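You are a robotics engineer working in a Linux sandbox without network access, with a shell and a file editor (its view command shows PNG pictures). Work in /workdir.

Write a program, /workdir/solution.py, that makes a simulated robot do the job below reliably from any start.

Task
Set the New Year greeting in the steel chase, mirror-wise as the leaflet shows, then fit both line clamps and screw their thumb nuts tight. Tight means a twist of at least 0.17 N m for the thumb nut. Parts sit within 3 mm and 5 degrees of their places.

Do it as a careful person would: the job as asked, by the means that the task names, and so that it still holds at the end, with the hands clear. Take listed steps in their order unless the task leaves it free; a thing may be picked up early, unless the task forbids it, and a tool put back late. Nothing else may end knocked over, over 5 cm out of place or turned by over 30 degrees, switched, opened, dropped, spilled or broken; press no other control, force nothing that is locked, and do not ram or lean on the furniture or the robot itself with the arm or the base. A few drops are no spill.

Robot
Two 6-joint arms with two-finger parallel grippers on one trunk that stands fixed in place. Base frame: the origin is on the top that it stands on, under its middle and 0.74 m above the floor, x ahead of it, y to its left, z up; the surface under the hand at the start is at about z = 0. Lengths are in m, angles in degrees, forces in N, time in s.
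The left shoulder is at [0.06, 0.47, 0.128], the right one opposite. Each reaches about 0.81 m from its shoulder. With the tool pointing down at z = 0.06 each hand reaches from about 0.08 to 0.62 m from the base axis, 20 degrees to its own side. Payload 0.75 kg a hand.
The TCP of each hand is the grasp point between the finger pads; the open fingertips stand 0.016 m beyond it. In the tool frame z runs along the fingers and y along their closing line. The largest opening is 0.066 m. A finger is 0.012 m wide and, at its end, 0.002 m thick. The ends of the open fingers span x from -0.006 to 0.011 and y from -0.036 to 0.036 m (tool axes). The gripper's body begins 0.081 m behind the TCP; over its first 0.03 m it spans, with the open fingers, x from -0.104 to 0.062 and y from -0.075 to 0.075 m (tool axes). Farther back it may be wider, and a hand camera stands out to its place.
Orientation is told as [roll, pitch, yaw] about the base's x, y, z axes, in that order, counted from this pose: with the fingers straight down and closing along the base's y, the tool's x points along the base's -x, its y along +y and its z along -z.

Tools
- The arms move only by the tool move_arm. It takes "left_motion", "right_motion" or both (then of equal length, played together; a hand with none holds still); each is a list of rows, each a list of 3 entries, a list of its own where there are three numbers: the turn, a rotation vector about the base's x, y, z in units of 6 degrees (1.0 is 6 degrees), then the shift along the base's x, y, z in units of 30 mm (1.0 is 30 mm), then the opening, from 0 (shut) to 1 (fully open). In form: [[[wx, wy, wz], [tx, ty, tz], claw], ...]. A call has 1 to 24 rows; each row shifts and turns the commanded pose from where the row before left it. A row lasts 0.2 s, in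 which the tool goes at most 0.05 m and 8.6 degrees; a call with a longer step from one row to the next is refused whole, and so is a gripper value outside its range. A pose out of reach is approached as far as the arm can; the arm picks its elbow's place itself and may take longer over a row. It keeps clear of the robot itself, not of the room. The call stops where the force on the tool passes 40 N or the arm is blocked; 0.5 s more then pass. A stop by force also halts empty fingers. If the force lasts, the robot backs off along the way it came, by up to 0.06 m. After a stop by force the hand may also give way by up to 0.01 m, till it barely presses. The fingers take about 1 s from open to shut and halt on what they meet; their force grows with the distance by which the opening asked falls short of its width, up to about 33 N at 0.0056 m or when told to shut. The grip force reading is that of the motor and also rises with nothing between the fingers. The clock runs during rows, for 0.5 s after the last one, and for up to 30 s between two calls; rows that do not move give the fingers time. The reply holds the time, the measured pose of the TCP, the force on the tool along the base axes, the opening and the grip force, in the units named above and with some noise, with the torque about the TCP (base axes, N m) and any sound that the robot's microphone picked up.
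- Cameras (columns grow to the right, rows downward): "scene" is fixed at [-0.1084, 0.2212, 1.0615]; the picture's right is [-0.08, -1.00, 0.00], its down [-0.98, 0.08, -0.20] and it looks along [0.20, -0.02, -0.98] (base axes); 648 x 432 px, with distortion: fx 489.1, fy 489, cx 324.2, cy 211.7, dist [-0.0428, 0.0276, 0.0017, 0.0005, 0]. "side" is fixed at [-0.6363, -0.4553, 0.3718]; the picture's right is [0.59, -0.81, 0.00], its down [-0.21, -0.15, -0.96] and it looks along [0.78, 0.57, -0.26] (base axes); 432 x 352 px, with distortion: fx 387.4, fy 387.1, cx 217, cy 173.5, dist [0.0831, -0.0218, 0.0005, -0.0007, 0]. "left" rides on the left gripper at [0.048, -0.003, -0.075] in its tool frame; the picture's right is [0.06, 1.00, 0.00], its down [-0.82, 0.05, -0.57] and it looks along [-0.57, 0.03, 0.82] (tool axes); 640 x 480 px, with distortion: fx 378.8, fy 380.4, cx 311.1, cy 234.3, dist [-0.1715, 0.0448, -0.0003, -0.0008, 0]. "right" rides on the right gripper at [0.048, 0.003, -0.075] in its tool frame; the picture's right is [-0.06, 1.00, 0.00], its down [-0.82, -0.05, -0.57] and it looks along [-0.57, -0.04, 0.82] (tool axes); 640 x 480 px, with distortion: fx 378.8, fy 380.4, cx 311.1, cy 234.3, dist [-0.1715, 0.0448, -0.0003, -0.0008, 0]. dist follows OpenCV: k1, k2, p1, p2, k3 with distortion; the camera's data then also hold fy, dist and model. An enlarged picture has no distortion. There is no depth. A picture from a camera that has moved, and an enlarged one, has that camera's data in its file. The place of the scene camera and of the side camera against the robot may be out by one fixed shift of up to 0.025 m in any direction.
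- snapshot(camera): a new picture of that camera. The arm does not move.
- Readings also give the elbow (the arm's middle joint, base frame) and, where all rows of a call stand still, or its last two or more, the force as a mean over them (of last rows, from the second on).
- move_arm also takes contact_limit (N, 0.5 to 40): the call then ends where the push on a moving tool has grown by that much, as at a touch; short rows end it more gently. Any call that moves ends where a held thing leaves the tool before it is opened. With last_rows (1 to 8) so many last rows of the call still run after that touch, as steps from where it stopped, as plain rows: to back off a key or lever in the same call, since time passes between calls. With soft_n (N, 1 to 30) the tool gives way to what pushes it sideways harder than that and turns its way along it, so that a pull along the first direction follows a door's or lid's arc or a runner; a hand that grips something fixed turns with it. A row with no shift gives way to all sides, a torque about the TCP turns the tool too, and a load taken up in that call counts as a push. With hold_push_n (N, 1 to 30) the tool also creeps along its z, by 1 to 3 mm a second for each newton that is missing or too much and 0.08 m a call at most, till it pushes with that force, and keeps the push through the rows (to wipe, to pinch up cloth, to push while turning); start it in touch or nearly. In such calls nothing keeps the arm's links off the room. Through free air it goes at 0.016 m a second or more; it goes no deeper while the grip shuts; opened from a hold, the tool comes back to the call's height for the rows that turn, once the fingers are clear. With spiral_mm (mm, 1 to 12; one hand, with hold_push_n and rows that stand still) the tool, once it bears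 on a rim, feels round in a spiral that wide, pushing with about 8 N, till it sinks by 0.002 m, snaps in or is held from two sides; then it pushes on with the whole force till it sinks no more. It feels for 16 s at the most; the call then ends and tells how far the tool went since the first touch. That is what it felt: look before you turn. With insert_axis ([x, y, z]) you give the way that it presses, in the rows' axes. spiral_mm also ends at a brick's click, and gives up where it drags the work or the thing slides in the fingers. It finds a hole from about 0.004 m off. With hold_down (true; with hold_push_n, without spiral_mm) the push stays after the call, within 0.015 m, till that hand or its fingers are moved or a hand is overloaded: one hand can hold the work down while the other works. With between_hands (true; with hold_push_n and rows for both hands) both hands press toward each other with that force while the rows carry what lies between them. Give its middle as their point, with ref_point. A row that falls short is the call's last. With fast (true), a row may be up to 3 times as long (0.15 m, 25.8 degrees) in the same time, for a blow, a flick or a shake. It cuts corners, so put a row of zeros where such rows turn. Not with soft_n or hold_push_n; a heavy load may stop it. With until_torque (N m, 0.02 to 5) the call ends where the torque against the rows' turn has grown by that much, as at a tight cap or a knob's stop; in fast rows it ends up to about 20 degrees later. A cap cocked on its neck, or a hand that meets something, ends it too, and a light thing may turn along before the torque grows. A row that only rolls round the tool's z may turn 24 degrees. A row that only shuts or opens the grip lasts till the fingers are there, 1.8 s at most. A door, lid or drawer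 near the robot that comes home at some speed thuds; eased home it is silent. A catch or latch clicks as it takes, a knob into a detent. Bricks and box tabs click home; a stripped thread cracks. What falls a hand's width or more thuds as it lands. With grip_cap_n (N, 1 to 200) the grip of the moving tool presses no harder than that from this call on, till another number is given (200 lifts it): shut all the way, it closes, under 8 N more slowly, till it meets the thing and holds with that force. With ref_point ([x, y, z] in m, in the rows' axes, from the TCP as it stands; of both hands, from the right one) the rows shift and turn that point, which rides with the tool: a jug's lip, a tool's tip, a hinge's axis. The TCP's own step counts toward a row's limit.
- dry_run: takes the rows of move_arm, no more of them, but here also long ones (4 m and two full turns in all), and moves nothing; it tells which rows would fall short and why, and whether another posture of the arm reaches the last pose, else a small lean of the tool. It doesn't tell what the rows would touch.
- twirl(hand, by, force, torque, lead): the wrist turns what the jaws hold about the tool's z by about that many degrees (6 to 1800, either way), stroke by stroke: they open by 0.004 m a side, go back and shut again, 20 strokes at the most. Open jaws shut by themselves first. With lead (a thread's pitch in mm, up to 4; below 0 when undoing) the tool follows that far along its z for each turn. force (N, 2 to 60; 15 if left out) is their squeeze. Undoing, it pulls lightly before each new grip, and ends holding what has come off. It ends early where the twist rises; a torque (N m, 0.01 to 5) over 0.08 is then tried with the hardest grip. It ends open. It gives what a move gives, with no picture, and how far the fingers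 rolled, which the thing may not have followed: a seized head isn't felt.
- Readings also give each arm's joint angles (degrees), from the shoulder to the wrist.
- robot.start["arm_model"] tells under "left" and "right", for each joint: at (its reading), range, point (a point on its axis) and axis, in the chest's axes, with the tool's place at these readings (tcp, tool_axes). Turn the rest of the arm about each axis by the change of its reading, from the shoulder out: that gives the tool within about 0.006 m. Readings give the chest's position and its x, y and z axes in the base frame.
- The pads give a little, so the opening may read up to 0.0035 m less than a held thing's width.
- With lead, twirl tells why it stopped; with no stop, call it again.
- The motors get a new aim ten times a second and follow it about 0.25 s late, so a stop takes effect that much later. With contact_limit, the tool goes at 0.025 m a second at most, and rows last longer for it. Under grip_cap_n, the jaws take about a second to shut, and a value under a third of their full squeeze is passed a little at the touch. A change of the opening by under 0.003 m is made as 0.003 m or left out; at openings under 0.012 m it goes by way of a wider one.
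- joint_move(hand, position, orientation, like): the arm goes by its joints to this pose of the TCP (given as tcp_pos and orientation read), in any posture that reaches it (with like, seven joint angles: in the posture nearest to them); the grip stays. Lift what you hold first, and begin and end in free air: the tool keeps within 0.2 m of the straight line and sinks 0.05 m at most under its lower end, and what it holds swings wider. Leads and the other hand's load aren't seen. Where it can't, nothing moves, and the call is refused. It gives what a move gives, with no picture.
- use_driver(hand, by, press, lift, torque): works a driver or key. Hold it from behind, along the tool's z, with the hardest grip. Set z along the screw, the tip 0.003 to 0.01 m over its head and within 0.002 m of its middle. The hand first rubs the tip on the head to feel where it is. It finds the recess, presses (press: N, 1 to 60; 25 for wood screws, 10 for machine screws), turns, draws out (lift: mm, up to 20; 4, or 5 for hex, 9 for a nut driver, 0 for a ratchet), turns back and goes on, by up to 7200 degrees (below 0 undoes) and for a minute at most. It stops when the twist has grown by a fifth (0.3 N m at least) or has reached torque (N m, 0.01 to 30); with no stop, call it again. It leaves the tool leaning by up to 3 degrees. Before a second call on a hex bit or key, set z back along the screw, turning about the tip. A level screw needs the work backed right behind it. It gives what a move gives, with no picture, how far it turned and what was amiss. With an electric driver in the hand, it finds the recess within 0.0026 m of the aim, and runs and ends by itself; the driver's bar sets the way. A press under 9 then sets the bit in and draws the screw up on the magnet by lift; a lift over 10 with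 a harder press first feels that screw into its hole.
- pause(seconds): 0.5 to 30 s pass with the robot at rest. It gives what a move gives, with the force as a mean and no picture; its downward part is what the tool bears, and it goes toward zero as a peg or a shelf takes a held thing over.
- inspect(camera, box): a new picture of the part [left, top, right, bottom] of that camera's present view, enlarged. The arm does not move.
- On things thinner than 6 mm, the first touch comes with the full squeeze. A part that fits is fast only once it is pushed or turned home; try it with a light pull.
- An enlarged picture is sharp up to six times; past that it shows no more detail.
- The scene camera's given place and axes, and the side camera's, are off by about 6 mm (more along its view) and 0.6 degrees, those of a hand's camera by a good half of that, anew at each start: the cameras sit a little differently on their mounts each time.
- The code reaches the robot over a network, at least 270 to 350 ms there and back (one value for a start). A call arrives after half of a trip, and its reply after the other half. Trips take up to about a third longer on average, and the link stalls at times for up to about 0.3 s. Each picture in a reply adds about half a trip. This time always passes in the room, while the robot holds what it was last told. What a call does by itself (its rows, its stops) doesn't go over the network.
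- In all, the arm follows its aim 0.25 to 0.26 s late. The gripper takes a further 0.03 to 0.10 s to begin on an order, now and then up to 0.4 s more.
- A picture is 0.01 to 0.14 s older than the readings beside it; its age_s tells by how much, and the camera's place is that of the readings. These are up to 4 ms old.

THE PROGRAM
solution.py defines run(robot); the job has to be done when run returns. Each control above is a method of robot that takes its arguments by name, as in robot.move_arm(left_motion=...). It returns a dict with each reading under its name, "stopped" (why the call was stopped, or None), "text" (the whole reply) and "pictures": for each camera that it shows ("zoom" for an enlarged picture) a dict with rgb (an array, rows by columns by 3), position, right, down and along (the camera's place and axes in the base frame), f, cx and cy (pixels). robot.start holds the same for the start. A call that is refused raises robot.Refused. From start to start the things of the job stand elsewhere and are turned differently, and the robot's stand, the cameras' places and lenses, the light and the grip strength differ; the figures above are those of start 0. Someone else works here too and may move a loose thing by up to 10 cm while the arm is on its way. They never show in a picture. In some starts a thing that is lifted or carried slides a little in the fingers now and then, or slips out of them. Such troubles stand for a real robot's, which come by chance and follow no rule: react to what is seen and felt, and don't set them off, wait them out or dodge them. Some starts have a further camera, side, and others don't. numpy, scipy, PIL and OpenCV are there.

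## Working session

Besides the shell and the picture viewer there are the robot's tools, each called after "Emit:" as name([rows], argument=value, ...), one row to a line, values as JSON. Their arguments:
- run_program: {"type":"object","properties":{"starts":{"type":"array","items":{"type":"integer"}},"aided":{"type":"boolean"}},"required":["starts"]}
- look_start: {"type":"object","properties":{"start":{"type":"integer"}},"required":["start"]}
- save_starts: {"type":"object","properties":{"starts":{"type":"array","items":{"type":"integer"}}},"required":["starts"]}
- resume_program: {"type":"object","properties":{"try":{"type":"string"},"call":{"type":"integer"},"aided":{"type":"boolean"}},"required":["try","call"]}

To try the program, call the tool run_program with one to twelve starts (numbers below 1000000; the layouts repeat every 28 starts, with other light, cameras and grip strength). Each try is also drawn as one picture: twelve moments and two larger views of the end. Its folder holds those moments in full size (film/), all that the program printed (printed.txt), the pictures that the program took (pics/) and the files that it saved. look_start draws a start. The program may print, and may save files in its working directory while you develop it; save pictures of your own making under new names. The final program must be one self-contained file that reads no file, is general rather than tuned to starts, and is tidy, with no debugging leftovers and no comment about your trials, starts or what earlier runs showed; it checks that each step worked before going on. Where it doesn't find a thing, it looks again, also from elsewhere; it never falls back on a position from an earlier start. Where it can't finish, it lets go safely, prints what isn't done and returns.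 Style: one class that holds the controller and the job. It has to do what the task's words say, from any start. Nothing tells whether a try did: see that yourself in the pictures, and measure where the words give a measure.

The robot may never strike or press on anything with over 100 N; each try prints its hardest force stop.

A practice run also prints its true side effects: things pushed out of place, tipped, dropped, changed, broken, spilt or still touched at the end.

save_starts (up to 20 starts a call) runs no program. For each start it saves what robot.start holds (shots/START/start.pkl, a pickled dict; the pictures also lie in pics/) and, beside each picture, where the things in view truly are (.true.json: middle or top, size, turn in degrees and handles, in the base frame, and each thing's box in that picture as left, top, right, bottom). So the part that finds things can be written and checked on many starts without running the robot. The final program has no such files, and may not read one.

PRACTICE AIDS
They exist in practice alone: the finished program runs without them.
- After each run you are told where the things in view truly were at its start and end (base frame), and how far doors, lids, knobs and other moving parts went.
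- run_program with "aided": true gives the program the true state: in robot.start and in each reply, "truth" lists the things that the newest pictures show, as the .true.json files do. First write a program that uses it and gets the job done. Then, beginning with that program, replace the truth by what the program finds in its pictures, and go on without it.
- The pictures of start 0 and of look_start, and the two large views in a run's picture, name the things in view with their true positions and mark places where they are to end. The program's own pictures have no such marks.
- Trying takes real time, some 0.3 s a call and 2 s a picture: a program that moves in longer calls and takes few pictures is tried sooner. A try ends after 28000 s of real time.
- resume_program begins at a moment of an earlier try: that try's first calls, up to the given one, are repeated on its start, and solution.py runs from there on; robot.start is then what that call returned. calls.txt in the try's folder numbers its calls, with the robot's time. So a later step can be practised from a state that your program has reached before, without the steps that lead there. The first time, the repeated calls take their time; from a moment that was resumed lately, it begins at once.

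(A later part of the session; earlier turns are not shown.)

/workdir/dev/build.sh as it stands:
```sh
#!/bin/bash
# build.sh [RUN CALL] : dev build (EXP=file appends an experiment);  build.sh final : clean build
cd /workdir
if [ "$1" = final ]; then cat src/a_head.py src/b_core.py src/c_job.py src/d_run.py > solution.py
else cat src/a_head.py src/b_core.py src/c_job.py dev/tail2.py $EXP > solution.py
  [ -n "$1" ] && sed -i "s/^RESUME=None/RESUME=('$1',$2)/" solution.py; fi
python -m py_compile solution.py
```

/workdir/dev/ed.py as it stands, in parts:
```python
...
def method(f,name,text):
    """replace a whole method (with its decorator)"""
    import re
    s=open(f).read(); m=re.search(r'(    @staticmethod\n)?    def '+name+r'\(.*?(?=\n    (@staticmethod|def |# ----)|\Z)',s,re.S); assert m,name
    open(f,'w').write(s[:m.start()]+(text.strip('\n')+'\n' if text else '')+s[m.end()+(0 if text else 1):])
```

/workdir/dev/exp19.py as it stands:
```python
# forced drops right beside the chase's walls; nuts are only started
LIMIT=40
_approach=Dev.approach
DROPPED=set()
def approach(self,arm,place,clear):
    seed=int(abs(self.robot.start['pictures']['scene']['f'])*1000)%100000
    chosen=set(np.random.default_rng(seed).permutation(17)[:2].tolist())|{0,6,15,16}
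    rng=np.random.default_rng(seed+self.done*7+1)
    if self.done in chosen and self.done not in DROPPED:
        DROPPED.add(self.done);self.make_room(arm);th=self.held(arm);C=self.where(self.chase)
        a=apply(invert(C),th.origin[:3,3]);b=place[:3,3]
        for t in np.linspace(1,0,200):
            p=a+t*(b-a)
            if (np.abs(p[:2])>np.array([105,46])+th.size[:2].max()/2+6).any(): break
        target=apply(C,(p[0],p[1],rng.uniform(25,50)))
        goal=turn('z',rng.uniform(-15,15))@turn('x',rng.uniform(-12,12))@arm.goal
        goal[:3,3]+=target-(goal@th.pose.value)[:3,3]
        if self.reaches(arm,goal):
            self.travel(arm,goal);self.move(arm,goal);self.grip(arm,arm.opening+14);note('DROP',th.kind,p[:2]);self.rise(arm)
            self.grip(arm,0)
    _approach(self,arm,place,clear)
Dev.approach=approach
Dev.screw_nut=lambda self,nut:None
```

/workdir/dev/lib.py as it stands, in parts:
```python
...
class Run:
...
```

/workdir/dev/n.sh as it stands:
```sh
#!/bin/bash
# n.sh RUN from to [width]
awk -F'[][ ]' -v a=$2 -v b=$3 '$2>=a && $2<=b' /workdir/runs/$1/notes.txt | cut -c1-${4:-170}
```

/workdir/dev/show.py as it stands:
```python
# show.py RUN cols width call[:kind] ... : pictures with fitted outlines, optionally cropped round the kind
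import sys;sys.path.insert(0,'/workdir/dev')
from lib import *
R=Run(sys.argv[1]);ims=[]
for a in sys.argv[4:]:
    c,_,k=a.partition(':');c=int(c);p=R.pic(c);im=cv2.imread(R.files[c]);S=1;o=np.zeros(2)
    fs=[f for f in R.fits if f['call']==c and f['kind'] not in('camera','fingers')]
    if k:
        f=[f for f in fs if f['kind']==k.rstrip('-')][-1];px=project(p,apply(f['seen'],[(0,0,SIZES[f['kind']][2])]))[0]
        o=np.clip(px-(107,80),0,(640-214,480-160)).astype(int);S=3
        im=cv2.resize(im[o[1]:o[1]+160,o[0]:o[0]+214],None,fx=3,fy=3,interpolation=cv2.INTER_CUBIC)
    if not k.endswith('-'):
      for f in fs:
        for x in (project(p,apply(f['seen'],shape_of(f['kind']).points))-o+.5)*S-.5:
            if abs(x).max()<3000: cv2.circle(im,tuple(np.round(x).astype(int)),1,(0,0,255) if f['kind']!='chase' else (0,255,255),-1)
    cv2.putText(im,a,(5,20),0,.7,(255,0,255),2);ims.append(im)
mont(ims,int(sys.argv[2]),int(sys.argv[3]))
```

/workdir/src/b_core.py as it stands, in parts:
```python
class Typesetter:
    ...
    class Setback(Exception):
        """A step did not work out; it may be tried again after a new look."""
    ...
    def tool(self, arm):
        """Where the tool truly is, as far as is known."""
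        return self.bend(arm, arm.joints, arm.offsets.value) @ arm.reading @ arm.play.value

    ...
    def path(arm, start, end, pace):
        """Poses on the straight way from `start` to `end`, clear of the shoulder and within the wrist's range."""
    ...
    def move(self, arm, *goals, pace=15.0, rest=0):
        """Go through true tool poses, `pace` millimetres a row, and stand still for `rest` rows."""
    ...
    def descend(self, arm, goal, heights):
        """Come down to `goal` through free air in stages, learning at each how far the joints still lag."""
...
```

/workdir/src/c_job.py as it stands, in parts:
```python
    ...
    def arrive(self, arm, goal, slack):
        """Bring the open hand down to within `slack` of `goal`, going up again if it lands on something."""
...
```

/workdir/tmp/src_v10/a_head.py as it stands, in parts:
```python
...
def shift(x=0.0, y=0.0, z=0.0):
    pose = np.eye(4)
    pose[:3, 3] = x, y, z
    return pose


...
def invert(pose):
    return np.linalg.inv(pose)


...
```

View /workdir/tmp/m.png

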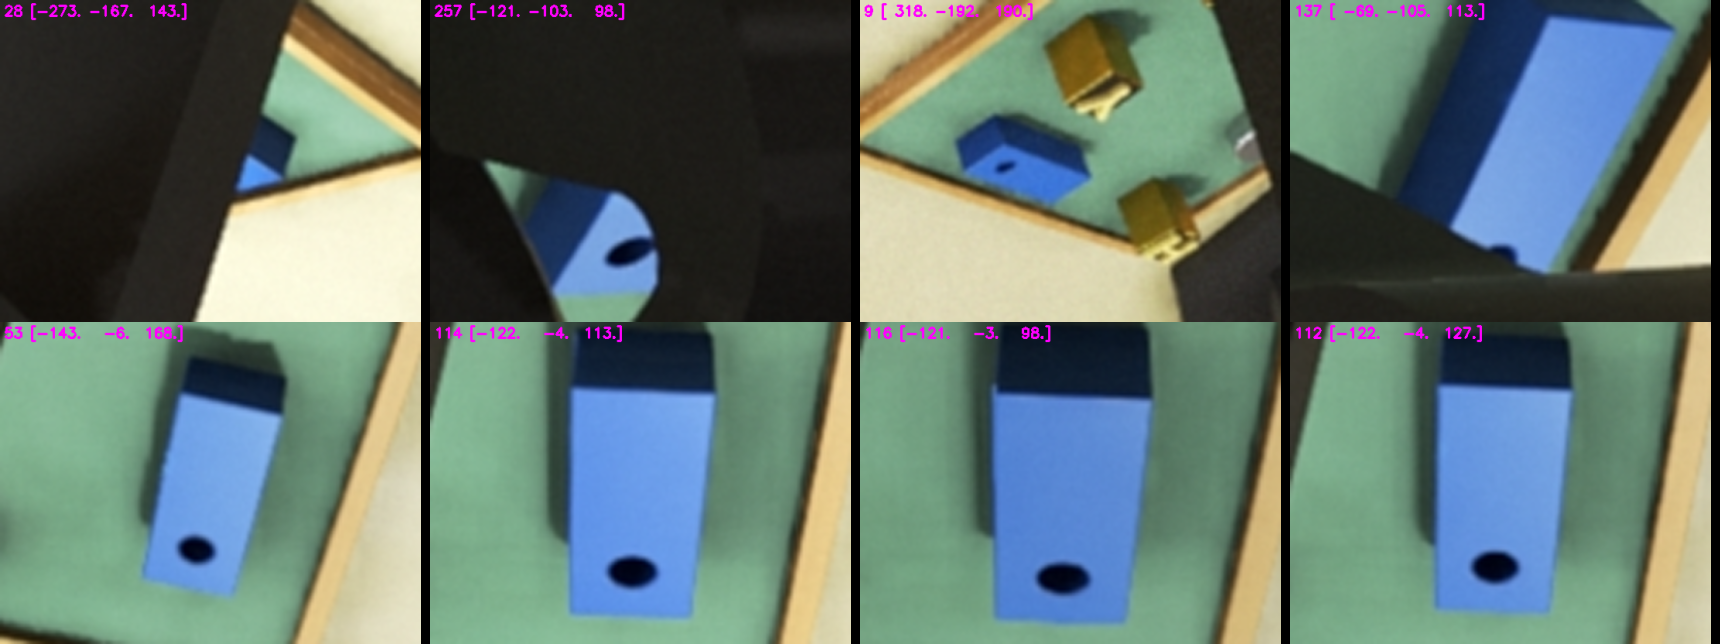

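```bash
cd /workdir; python - <<'E'
import pickle,numpy as np,glob,re,collections
np.set_printoptions(precision=1,suppress=True,linewidth=200)
L=pickle.load(open('runs/044_start1060/log.pkl','rb'))['log']
for c in list(range(450,460))+list(range(464,471)):
    n,kw,r=L[c]
    if n=='move_arm':
        rows=kw['left_motion'];print(c,len(rows),np.sum([x[1] for x in rows],0)*30,np.array(r['left_tcp_pos'])*1e3,np.array(r['left_joint angles'])[[0,1,3,5]],r['left_ft_force'])
T=collections.Counter()
for f in glob.glob('runs/04[14]_*/notes.txt')+glob.glob('runs/037_*/notes.txt'):
    for m in re.finditer(r'arrive .* calls (\d+)',open(f).read()): T[m[1]]+=1
print(T)
T=collections.Counter()
for f in glob.glob('runs/04[14]_*/notes.txt')+glob.glob('runs/03[47]_*/notes.txt'):
    for m in re.finditer(r'SETBACK (.*)',open(f).read()): T[re.sub(r'the (\w|star) ','the type ',m[1])[:60]]+=1
for k,v in T.most_common(): print(v,k)
E
```

```text
450 24 [ 45.  316.2  -5.1] [237.7 236.1  75.8] [ 52.7  -5.4 126.9  56.5] [4.6, -6.4, -0.3]
451 2 [ 3.8 27.5 -2.3] [242.  263.5  75.2] [ 49.   -9.1 131.1  55.3] [4.2, -5.3, -0.8]
452 2 [  1.8  -4.1 -21. ] [244.4 259.5  60.4] [ 49.2  -6.8 132.1  51.5] [0.6, -0.1, 4.0]
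454 2 [  0.6  -1.4 -19.5] [245.4 258.2  41.4] [ 49.6  -3.  132.2  49.3] [0.9, 0.4, 3.9]
456 2 [ -3.3   3.  -14.8] [243.  260.2  27.4] [ 49.7  -1.  133.3  47. ] [-0.1, -2.1, 4.1]
457 1 [ 5.3 -6.1 10.2] [245.1 257.7  29.3] [ 49.7  -1.  132.8  47.2] [-2.4, 1.1, -4.3]
458 1 [-0.6  0.3  0.3] [245.4 257.7  29.4] [ 49.7  -1.  132.8  47.2] [1.8, -1.6, -3.5]
459 1 [-0.2 -0.1  0. ] [245.4 257.7  29.4] [ 49.7  -1.  132.8  47.2] [0.5, -0.3, -2.1]
465 2 [ -0.2   0.  -20.5] [243.9 258.4  39.2] [ 50.   -2.6 132.3  49.3] [1.2, -1.0, 4.6]
467 2 [  0.6  -0.  -10.9] [244.4 257.9  27.2] [ 50.   -0.7 133.   46.7] [1.0, -1.7, 4.1]
468 1 [ 4.5 -4.9 12.4] [245.4 258.3  28.7] [ 49.5  -1.1 133.   46.8] [-0.2, -0.5, -6.5]
469 1 [-1.8 -0.3 -3.3] [245.1 257.5  29.6] [ 49.7  -1.1 132.9  46.9] [-0.4, 1.1, -3.4]
470 1 [-0.2  1.3 -1.4] [245.4 256.8  29.6] [ 49.7  -1.1 132.9  46.8] [1.5, -0.8, -1.6]
Counter({'1': 1157, '2': 14, '3': 3, '4': 2})
12 the type slipped out
10 the type is not where it was
9 no grip takes the type straight to its place
8 the right arm does not get there
5 the type does not go in
5 the left arm does not get there
4 the nut is not where it was
3 the right arm fell short
3 the type has come out of the slot
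3 not to be found: 2
3 the type does not sit in its place
3 the clamp does not go in
2 the clamp slipped out
2 the space is not where it was
2 the fingers do not get into place
2 the space does not go in
2 the nut slipped out
1 stopped in row 3 (left hand): the force on the tool passed i
1 the clamp is not where it was
1 the space has shifted in the fingers
1 the space needs a new grip
1 stopped in row 11 (right hand): the arm was blocked; the com
1 the space slipped out
1 the space does not sit in its place
```

```bash
cd /workdir; python - <<'E'
exec(open('dev/ed.py').read())
method(C,'arrive','''    def arrive(self, arm, goal, slack):
        """Bring the open hand down to within `slack` of `goal`, going up again if it lands on something or sticks."""
        for again in (False, True, False, True, False):
            self.descend(arm, goal, [0])
            error = (invert(goal) @ self.tool(arm))[:3, 3]
            if (np.abs(error) < slack).all():
                return
            if again or error[2] < -3.5:
                self.move(arm, shift(z=8 - min(error[2], 0)) @ goal)
        raise self.Setback("the fingers do not get into place")
''')
E
grep -n -A14 "def arrive" src/c_job.py; EXP=dev/exp19.py dev/build.sh
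```

```text
311:    def arrive(self, arm, goal, slack):
312-        """Bring the open hand down to within `slack` of `goal`, going up again if it lands on something or sticks."""
313-        for again in (False, True, False, True, False):
314-            self.descend(arm, goal, [0])
315-            error = (invert(goal) @ self.tool(arm))[:3, 3]
316-            if (np.abs(error) < slack).all():
317-                return
318-            if again or error[2] < -3.5:
319-                self.move(arm, shift(z=8 - min(error[2], 0)) @ goal)
320-        raise self.Setback("the fingers do not get into place")
321-
322-    def pick(self, arm, thing, grasp):
323-        arm.claw = self.span(thing, grasp) + 11
324-        self.travel(arm, self.where(thing) @ grasp)
325-        self.descend(arm, self.where(thing) @ grasp, [30])
```

Emit:
run_program(starts=[1046,1050,1051,1053,1118], aided=true)

```text
start 1046: the program ran to its end; ended at 2422 s after 1632 calls; force stops 0; side effects: none; picture: runs/045_start1046/film.png
truly, at the start (base frame, m): steel type chase middle [0.129, 0.009, 0.015], turned -80.0 degrees; blank spacer middle [0.2, -0.188, 0.017], turned -103.0 degrees; letter h type middle [0.185, 0.326, 0.019], turned -90.0 degrees; letter a type middle [0.085, 0.274, 0.019], turned -90.0 degrees; letter p type middle [0.151, -0.177, 0.019], turned -103.0 degrees; letter p type middle [0.035, 0.326, 0.019], turned -90.0 degrees; letter y type middle [0.135, 0.222, 0.019], turned -90.0 degrees; blank spacer middle [0.035, 0.222, 0.017], turned -90.0 degrees; line clamp middle [0.185, 0.251, 0.013], turned -90.0 degrees; star type middle [0.139, -0.227, 0.019], turned -103.0 degrees; figure two type middle [0.188, -0.239, 0.019], turned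 -103.0 degrees; figure nought type middle [0.078, -0.267, 0.019], turned -103.0 degrees; figure two type middle [0.035, 0.274, 0.019], turned -90.0 degrees; figure seven type middle [0.102, -0.165, 0.019], turned -103.0 degrees; star type middle [0.085, 0.326, 0.019], turned -90.0 degrees; line clamp middle [0.242, -0.227, 0.013], turned -103.0 degrees
truly, at the end (base frame, m): steel type chase middle [0.129, 0.009, 0.015], turned -80.0 degrees; blank spacer middle [0.158, -0.033, 0.018], turned -80.0 degrees; letter h type middle [0.155, -0.019, 0.02], turned -80.0 degrees; letter a type middle [0.152, -0.002, 0.02], turned -80.0 degrees; letter p type middle [0.15, 0.014, 0.02], turned -80.0 degrees; letter p type middle [0.147, 0.028, 0.02], turned -80.0 degrees; letter y type middle [0.145, 0.043, 0.02], turned -80.0 degrees; blank spacer middle [0.143, 0.056, 0.018], turned -80.0 degrees; line clamp middle [0.138, 0.085, 0.014], turned 100.0 degrees; star type middle [0.102, 0.045, 0.02], turned -80.0 degrees; figure two type middle [0.108, 0.014, 0.02], turned -80.0 degrees; figure nought type middle [0.11, 0.0, 0.02], turned -80.0 degrees; figure two type middle [0.112, -0.014, 0.02], turned -80.0 degrees; figure seven type middle [0.105, 0.027, 0.02], turned -80.0 degrees; star type middle [0.115, -0.032, 0.02], turned -80.0 degrees; line clamp middle [0.121, -0.067, 0.014], turned -81.0 degrees
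The greeting is set, both clamps are fitted and both nuts are tight.
worst [1.5 1.  0. ]
cpu 435 setbacks 12 ['577:the left arm does not get there', '1061:the left arm does not get there', '1065:the left arm does not get there', '1124:the left arm does not get there', '1127:the left arm does not get there', '1130:the left arm does not get there']

start 1050: the program ran to its end; ended at 1134 s after 812 calls; force stops 0; side effects: none; picture: runs/045_start1050/film.png
truly, at the start (base frame, m): steel type chase middle [0.17, 0.002, 0.015], turned -97.0 degrees; blank spacer middle [0.15, -0.191, 0.017], turned -79.0 degrees; letter h type middle [0.311, 0.296, 0.019], turned -98.0 degrees; letter a type middle [0.204, 0.259, 0.019], turned -98.0 degrees; letter p type middle [0.101, -0.2, 0.019], turned -79.0 degrees; letter p type middle [0.162, 0.318, 0.019], turned -98.0 degrees; letter y type middle [0.246, 0.201, 0.019], turned -98.0 degrees; blank spacer middle [0.147, 0.215, 0.017], turned -98.0 degrees; line clamp middle [0.3, 0.222, 0.013], turned -98.0 degrees; star type middle [0.111, -0.251, 0.019], turned -79.0 degrees; figure two type middle [0.16, -0.242, 0.019], turned -79.0 degrees; figure nought type middle [0.071, -0.312, 0.019], turned -79.0 degrees; figure two type middle [0.155, 0.267, 0.019], turned -98.0 degrees; figure seven type middle [0.052, -0.21, 0.019], turned -79.0 degrees; star type middle [0.212, 0.311, 0.019], turned -98.0 degrees; line clamp middle [0.204, -0.209, 0.013], turned -79.0 degrees
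truly, at the end (base frame, m): steel type chase middle [0.17, 0.002, 0.015], turned -97.0 degrees; blank spacer middle [0.186, -0.047, 0.018], turned -97.0 degrees; letter h type middle [0.187, -0.033, 0.02], turned -97.0 degrees; letter a type middle [0.19, -0.016, 0.02], turned -97.0 degrees; letter p type middle [0.191, 0.0, 0.02], turned -97.0 degrees; letter p type middle [0.193, 0.014, 0.02], turned -97.0 degrees; letter y type middle [0.195, 0.03, 0.02], turned -97.0 degrees; blank spacer middle [0.196, 0.043, 0.018], turned 83.0 degrees; line clamp middle [0.2, 0.072, 0.014], turned 83.0 degrees; star type middle [0.145, -0.034, 0.02], turned -97.0 degrees; figure two type middle [0.15, 0.012, 0.02], turned -97.0 degrees; figure nought type middle [0.149, -0.001, 0.02], turned -97.0 degrees; figure two type middle [0.147, -0.015, 0.02], turned -97.0 degrees; figure seven type middle [0.152, 0.026, 0.02], turned -97.0 degrees; star type middle [0.154, 0.044, 0.02], turned -97.0 degrees; line clamp middle [0.141, -0.069, 0.014], turned -97.0 degrees
The greeting is set, both clamps are fitted and both nuts are tight.
worst [  1.3 180.  180. ]
cpu 101 setbacks 5 []

start 1051: the program ran to its end; ended at 1332 s after 960 calls; force stops 0; side effects: none; picture: runs/045_start1051/film.png
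truly, at the start (base frame, m): steel type chase middle [0.251, 0.031, 0.015], turned -81.0 degrees; blank spacer middle [0.25, -0.159, 0.017], turned -65.0 degrees; letter h type middle [0.295, 0.384, 0.019], turned -73.0 degrees; letter a type middle [0.214, 0.305, 0.019], turned -73.0 degrees; letter p type middle [0.205, -0.18, 0.019], turned -65.0 degrees; letter p type middle [0.151, 0.34, 0.019], turned -73.0 degrees; letter y type middle [0.278, 0.27, 0.019], turned -73.0 degrees; blank spacer middle [0.182, 0.24, 0.017], turned -73.0 degrees; line clamp middle [0.317, 0.313, 0.013], turned -73.0 degrees; star type middle [0.226, -0.227, 0.019], turned -65.0 degrees; figure two type middle [0.272, -0.206, 0.019], turned -65.0 degrees; figure nought type middle [0.203, -0.295, 0.019], turned -65.0 degrees; figure two type middle [0.167, 0.29, 0.019], turned -73.0 degrees; figure seven type middle [0.159, -0.201, 0.019], turned -65.0 degrees; star type middle [0.199, 0.355, 0.019], turned -73.0 degrees; line clamp middle [0.307, -0.163, 0.013], turned -65.0 degrees
truly, at the end (base frame, m): steel type chase middle [0.251, 0.031, 0.015], turned -81.0 degrees; blank spacer middle [0.278, -0.012, 0.018], turned 98.0 degrees; letter h type middle [0.276, 0.002, 0.02], turned -82.0 degrees; letter a type middle [0.274, 0.019, 0.02], turned -82.0 degrees; letter p type middle [0.269, 0.049, 0.02], turned -82.0 degrees; letter p type middle [0.271, 0.034, 0.02], turned -82.0 degrees; letter y type middle [0.267, 0.064, 0.02], turned -82.0 degrees; blank spacer middle [0.265, 0.078, 0.018], turned -81.0 degrees; line clamp middle [0.261, 0.106, 0.014], turned 99.0 degrees; star type middle [0.236, -0.009, 0.02], turned -81.0 degrees; figure two type middle [0.233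, 0.009, 0.02], turned -81.0 degrees; figure nought type middle [0.231, 0.022, 0.02], turned -81.0 degrees; figure two type middle [0.229, 0.036, 0.02], turned -81.0 degrees; figure seven type middle [0.227, 0.049, 0.02], turned -81.0 degrees; star type middle [0.224, 0.067, 0.02], turned -81.0 degrees; line clamp middle [0.241, -0.045, 0.014], turned -81.0 degrees
The greeting is set, both clamps are fitted and both nuts are tight.
worst [  1.7 179.    0. ]
cpu 132 setbacks 8 ['638:the star has been moved', '643:the star has been moved']

start 1053: the program ran to its end; ended at 1376 s after 946 calls; force stops 8, the hardest at 51 N; side effects: none; picture: runs/045_start1053/film.png
truly, at the start (base frame, m): steel type chase middle [0.209, 0.027, 0.015], turned -80.0 degrees; blank spacer middle [0.255, -0.205, 0.017], turned -107.0 degrees; letter h type middle [0.319, 0.352, 0.019], turned -78.0 degrees; letter a type middle [0.233, 0.28, 0.019], turned -78.0 degrees; letter p type middle [0.207, -0.191, 0.019], turned -107.0 degrees; letter p type middle [0.173, 0.321, 0.019], turned -78.0 degrees; letter y type middle [0.292, 0.24, 0.019], turned -78.0 degrees; blank spacer middle [0.195, 0.219, 0.017], turned -78.0 degrees; line clamp middle [0.335, 0.279, 0.013], turned -78.0 degrees; star type middle [0.192, -0.241, 0.019], turned -107.0 degrees; figure two type middle [0.24, -0.255, 0.019], turned -107.0 degrees; figure nought type middle [0.129, -0.276, 0.019], turned -107.0 degrees; figure two type middle [0.184, 0.27, 0.019], turned -78.0 degrees; figure seven type middle [0.159, -0.176, 0.019], turned -107.0 degrees; star type middle [0.222, 0.331, 0.019], turned -78.0 degrees; line clamp middle [0.295, -0.246, 0.013], turned -107.0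 degrees
truly, at the end (base frame, m): steel type chase middle [0.209, 0.027, 0.015], turned -80.0 degrees; blank spacer middle [0.222, 0.074, 0.018], turned 100.0 degrees; letter h type middle [0.236, -0.002, 0.02], turned -80.0 degrees; letter a type middle [0.232, 0.015, 0.02], turned -80.0 degrees; letter p type middle [0.227, 0.045, 0.02], turned -80.0 degrees; letter p type middle [0.229, 0.031, 0.02], turned -80.0 degrees; letter y type middle [0.224, 0.06, 0.02], turned -80.0 degrees; blank spacer middle [0.237, -0.015, 0.018], turned -80.0 degrees; line clamp middle [0.217, 0.103, 0.014], turned 100.0 degrees; star type middle [0.195, -0.013, 0.02], turned -80.0 degrees; figure two type middle [0.192, 0.004, 0.02], turned -80.0 degrees; figure nought type middle [0.19, 0.018, 0.02], turned -80.0 degrees; figure two type middle [0.187, 0.032, 0.02], turned -80.0 degrees; figure seven type middle [0.185, 0.045, 0.02], turned -80.0 degrees; star type middle [0.181, 0.062, 0.02], turned -80.0 degrees; line clamp middle [0.201, -0.049, 0.014], turned -80.0 degrees
Stopped (the fingers do not get into place). Not done: nut of the line HAPPY, nut of the line 2027
worst [  1.5 180.  180. ]
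cpu 181 setbacks 26 ['111:stopped in row 3 (right hand): the force on the to', '117:stopped in row 3 (right hand): the force on the to', '123:stopped in row 3 (right hand): the force on the to', '129:stopped in row 3 (right hand): the force on the to', '135:stopped in row 3 (right hand): the force on the to', '244:the P is not where it was', '470:the 0 is not where it was', '519:the star is not where it was']

start 1118: the program ran to its end; ended at 1121 s after 821 calls; force stops 0; side effects: none; picture: runs/045_start1118/film.png
truly, at the start (base frame, m): steel type chase middle [0.367, 0.065, 0.015], turned 95.0 degrees; blank spacer middle [0.312, 0.313, 0.017], turned 75.0 degrees; letter h type middle [0.389, -0.266, 0.019], turned 112.0 degrees; letter a type middle [0.463, -0.181, 0.019], turned 112.0 degrees; letter p type middle [0.36, 0.3, 0.019], turned 75.0 degrees; letter p type middle [0.528, -0.21, 0.019], turned 112.0 degrees; letter y type middle [0.397, -0.151, 0.019], turned 112.0 degrees; blank spacer middle [0.49, -0.114, 0.017], turned 112.0 degrees; line clamp middle [0.361, -0.196, 0.013], turned 112.0 degrees; star type middle [0.374, 0.35, 0.019], turned 75.0 degrees; figure two type middle [0.325, 0.363, 0.019], turned 75.0 degrees; figure nought type middle [0.435, 0.388, 0.019], turned 75.0 degrees; figure two type middle [0.509, -0.162, 0.019], turned 112.0 degrees; figure seven type middle [0.409, 0.287, 0.019], turned 75.0 degrees; star type middle [0.482, -0.229, 0.019], turned 112.0 degrees; line clamp middle [0.271, 0.352, 0.013], turned 75.0 degrees
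truly, at the end (base frame, m): steel type chase middle [0.367, 0.065, 0.015], turned 95.0 degrees; blank spacer middle [0.342, 0.109, 0.018], turned 95.0 degrees; letter h type middle [0.343, 0.096, 0.02], turned 95.0 degrees; letter a type middle [0.345, 0.079, 0.02], turned 95.0 degrees; letter p type middle [0.346, 0.063, 0.02], turned 95.0 degrees; letter p type middle [0.348, 0.048, 0.02], turned 95.0 degrees; letter y type middle [0.349, 0.032, 0.02], turned 95.0 degrees; blank spacer middle [0.35, 0.019, 0.018], turned 95.0 degrees; line clamp middle [0.353, -0.009, 0.014], turned -85.0 degrees; star type middle [0.392, 0.028, 0.02], turned 95.0 degrees; figure two type middle [0.389, 0.059, 0.02], turned 95.0 degrees; figure nought type middle [0.387, 0.073, 0.02], turned 95.0 degrees; figure two type middle [0.386, 0.086, 0.02], turned 95.0 degrees; figure seven type middle [0.39, 0.045, 0.02], turned 95.0 degrees; star type middle [0.385, 0.105, 0.02], turned 95.0 degrees; line clamp middle [0.382, 0.141, 0.014], turned 96.0 degrees
The greeting is set, both clamps are fitted and both nuts are tight.
worst [  1.3   1.  180. ]
cpu 109 setbacks 6 ['186:the A is not where it was']
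```

```bash
cd /workdir; dev/n.sh 045_start1053 95 160 175 | grep -E "DROP|LUMP|plan|SETBACK|arrive|picked" | head -26; echo; dev/n.sh 045_start1053 780 950 175 | grep -E "DROP|LUMP|plan|SETBACK|arrive|picked" | head -24
```

```text
[99 148s]  LUMP space [ 207.8 -148.1] [ 206.8 -149.3    0.    -5. ] [18.6 13.6] true space [ 208. -147.   10.] tilt 0
[100 148s]  plan right lump cost 3.7 head -0 tilt 0 [ 210.3 -149.6] -> [ 255.  -205.4    7. ] J [ 0. 51. 70.] [ -0.  50. -89.]
[105 158s]   arrive [ 0.2 -0.1 -3.2] calls 1
[106 164s]   picked [0.5 0.  3.3] op 15.8 N 33.2
[111 174s] SETBACK stopped in row 3 (right hand): the force on the tool passed its limit at 50 N (the readings are from after the stop); the commanded pose is now the measured
[117 185s] SETBACK stopped in row 3 (right hand): the force on the tool passed its limit at 50 N (the readings are from after the stop); the commanded pose is now the measured
[123 191s] SETBACK stopped in row 3 (right hand): the force on the tool passed its limit at 51 N (the readings are from after the stop); the commanded pose is now the measured
[129 198s] SETBACK stopped in row 3 (right hand): the force on the tool passed its limit at 50 N (the readings are from after the stop); the commanded pose is now the measured
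[135 206s] SETBACK stopped in row 3 (right hand): the force on the tool passed its limit at 48 N (the readings are from after the stop); the commanded pose is now the measured
[151 229s]  plan left space cost 0.5 head -0 tilt 0 [188.6 218.5]
[157 238s]   arrive [0.  0.1 0. ] calls 1
[159 240s]   picked [ 0.6  0.  -0.8] op 16.8 N 33.1

[785 1177s]  LUMP nut [188.6 219.5] [185.7 222.5   7.  -60.8] [25.6 11.1] true clamp [217. 103.  14.] tilt 0
[786 1177s]  plan left lump cost 1.6 head 90 tilt 35 [195.9 228.2] -> [193.7 222.4  12.4] J [37. 62. 43.] [-58.  55. 138.]
[791 1188s]   arrive [ 0.7 -0.2 -0.3] calls 1
[792 1189s]   picked [-1.2  0.  -0.4] op 23.6 N 32.9
[803 1206s]  LUMP nut [193.7 222.4] none true clamp [217. 103.  14.] tilt 0
[804 1206s]  plan left nut cost 0.0 head -0 tilt 0 [179.7 221.2]
[817 1226s] SETBACK the fingers do not get into place
[817 1226s]   arrive [ 0.6 -1.9 -1.6] calls 7
[819 1227s]  plan left nut cost 1.0 head -0 tilt 0 [180.4 222.1]
[829 1240s] SETBACK stopped in row 1 (left hand): the force on the tool passed its limit at 44 N (the readings are from after the stop); the commanded pose is now the measured
[829 1240s]   arrive [-1.   0.3 -2.5] calls 5
[831 1241s]  plan left nut cost 2.0 head -0 tilt 0 [180.6 221.7]
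[843 1256s] SETBACK stopped in row 2 (left hand): the force on the tool passed its limit at 45 N (the readings are from after the stop); the commanded pose is now the measured
[843 1256s]   arrive [ 1.4  0.5 -2.7] calls 7
[845 1258s]  plan left nut cost 3.0 head -0 tilt 0 [180.7 221.1]
[857 1272s] SETBACK the fingers do not get into place
[857 1272s]   arrive [ 1.5 -2.7 -1.8] calls 7
[859 1274s]  plan left nut cost 4.0 head -0 tilt 0 [180.7 220.7]
[871 1288s] SETBACK stopped in row 1 (left hand): the force on the tool passed its limit at 42 N (the readings are from after the stop); the commanded pose is now the measured
[871 1288s]   arrive [ 4.  -1.6 -2.5] calls 7
[873 1290s]  plan left nut cost 5.0 head -0 tilt 0 [181.2 220.3]
[885 1304s] SETBACK the fingers do not get into place
[885 1304s]   arrive [ 0.7 -0.8 -2.1] calls 7
[887 1306s]  plan left nut cost 6.0 head -0 tilt 0 [181.4 219.8]
```

```bash
cd /workdir; dev/n.sh 045_start1053 803 818 150; dev/n.sh 045_start1053 136 152 150;  python - <<'E'
import sys;sys.path.insert(0,'dev')
from lib import *
R=Run('045_start1053');print([c for c in R.files if 90<c<152 or 800<c<830])
E
python dev/show.py 045_start1053 3 600 95 99 150 803 808 810
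```

```text
[803 1206s]    spot [193.7 222.4] 30 nut:0.98@180,221,7/-0
[803 1206s]  LUMP nut [193.7 222.4] none true clamp [217. 103.  14.] tilt 0
[804 1206s]  plan left nut cost 0.0 head -0 tilt 0 [179.7 221.2]
[808 1214s]    spot [179.7 221.2] 16 nut:0.97@180,222,7/-0
[808 1214s]    track nut  OK sh 0.93 vis 1.00 like 1.00 surp 0.1 [-0.1  0.   0.2 -0.   0.   0.1]
[810 1217s]    track nut  OK sh 0.89 vis 1.00 like 1.00 surp 0.8 [-0.4 -0.1  0.5  0.  -0.   0.2]
[817 1226s] SETBACK the fingers do not get into place
[817 1226s]   arrive [ 0.6 -1.9 -1.6] calls 7
[818 1227s] STEP 15 nut
[141 212s]   release [238.6   1.9   5.4  -0.5  -0.1  73.8] err [ 0.7 -1.9 -0.6] F [-2.2  0.2  5.4] op 8.8
[143 216s] STEP 0 space
[147 220s]    spot [ 254.2 -205.8] 90 P:0.87@277,-194,7/-95 2:0.85@255,-255,7/-94 star:0.79@206,-245,7/-99 7:0.63@163,-179,7/-98 space:0.57@254,-208,7
[151 229s]  plan left space cost 0.5 head -0 tilt 0 [188.6 218.5]
[95, 99, 147, 803, 808, 810, 822, 824]Traceback (most recent call last):
  File "/workdir/dev/show.py", line 6, in <module>
    c,_,k=a.partition(':');c=int(c);p=R.pic(c);im=cv2.imread(R.files[c]);S=1;o=np.zeros(2)
                                      ~~~~~^^^
  File "/workdir/dev/lib.py", line 16, in pic
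    def pic(s,call): return Typesetter.as_picture(load_pic(s.files[call]))
                                                           ~~~~~~~^^^^^^
KeyError: 150
```

View /workdir/tmp/m.png

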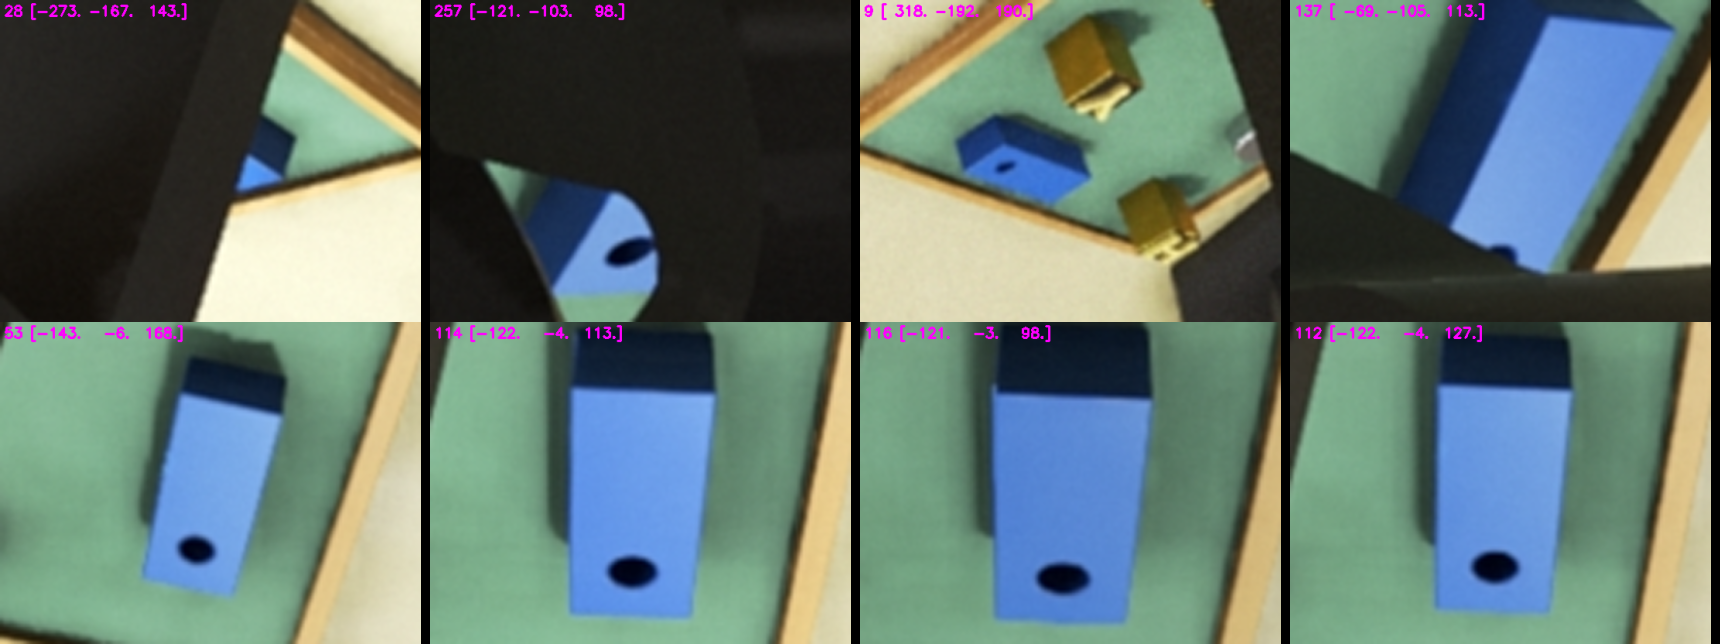

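```bash
cd /workdir; python dev/show.py 045_start1053 3 560 95 99 147 803 808 810; python - <<'E'
import pickle,numpy as np
np.set_printoptions(precision=1,suppress=True,linewidth=200)
L=pickle.load(open('runs/045_start1053/log.pkl','rb'))['log']
for c in list(range(103,114))+list(range(136,143)):
    n,kw,r=L[c]
    if n=='move_arm':
        rows=kw['right_motion'];print(c,len(rows),np.sum([x[1] for x in rows],0)*30,np.array(r['right_tcp_pos'])*1e3,r['right_ft_force'],r['right_opening'])
E
```

```text
103 3 [ -0.2  -1.2 -37.1] [ 211.4 -153.7   51.9] [1.3, 0.9, 4.3] 0.0251
104 1 [ 0.3  0.2 -8.4] [ 211.4 -153.7   43.8] [0.8, 0.8, 3.7] 0.0251
105 3 [  0.6   0.2 -22.4] [ 211.6 -153.4   24.3] [0.2, -0.8, 18.7] 0.0259
106 1 [0. 0. 0.] [ 211.6 -157.4   24.4] [-1.9, -7.1, 21.4] 0.0158
107 4 [ 1.5  4.4 69.1] [ 211.  -152.7   74.1] [-0.2, -1.7, -5.8] 0.0089
108 19 [ 40.2 -56.8  -5.3] [ 251.2 -206.1   74.7] [4.4, 5.3, -2.4] 0.0089
109 3 [ -0.8  -1.2 -30.6] [ 250.8 -207.2   56.9] [-0.7, -1.0, 11.2] 0.0088
110 2 [  0.5   0.5 -17.3] [ 253.8 -202.4   52.8] [-4.7, -4.6, 34.4] 0.0092
111 4 [ -1.   -3.2 -17. ] [ 254.3 -202.5   47.4] [2.4, 1.5, 6.8] 0.0088
113 2 [ 1.1  2.3 36.4] [ 254.3 -201.7   74.5] [1.1, -0.8, -6.7] 0.0088
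137 2 [ 1.6  3.  36.5] [ 260.5 -207.6   73.5] [0.9, -0.2, -6.8] 0.0088
138 1 [-1.6 -0.9  0.1] [ 259.4 -208.4   76.8] [-0.2, -2.5, -6.1] 0.0088
139 3 [ -3.4  -5.3 -33.8] [ 257.3 -210.    54.7] [0.7, 1.9, 3.2] 0.0088
140 2 [  0.3  -1.3 -15.7] [ 257.6 -210.5   39. ] [0.8, 1.8, 4.7] 0.0088
141 3 [ 0.5 -0.4 -8.6] [ 257.5 -210.3   29.8] [-0.2, 2.2, 5.4] 0.0088
142 1 [0. 0. 0.] [ 257.5 -210.3   29.8] [0.9, 2.9, 1.3] 0.0208
```

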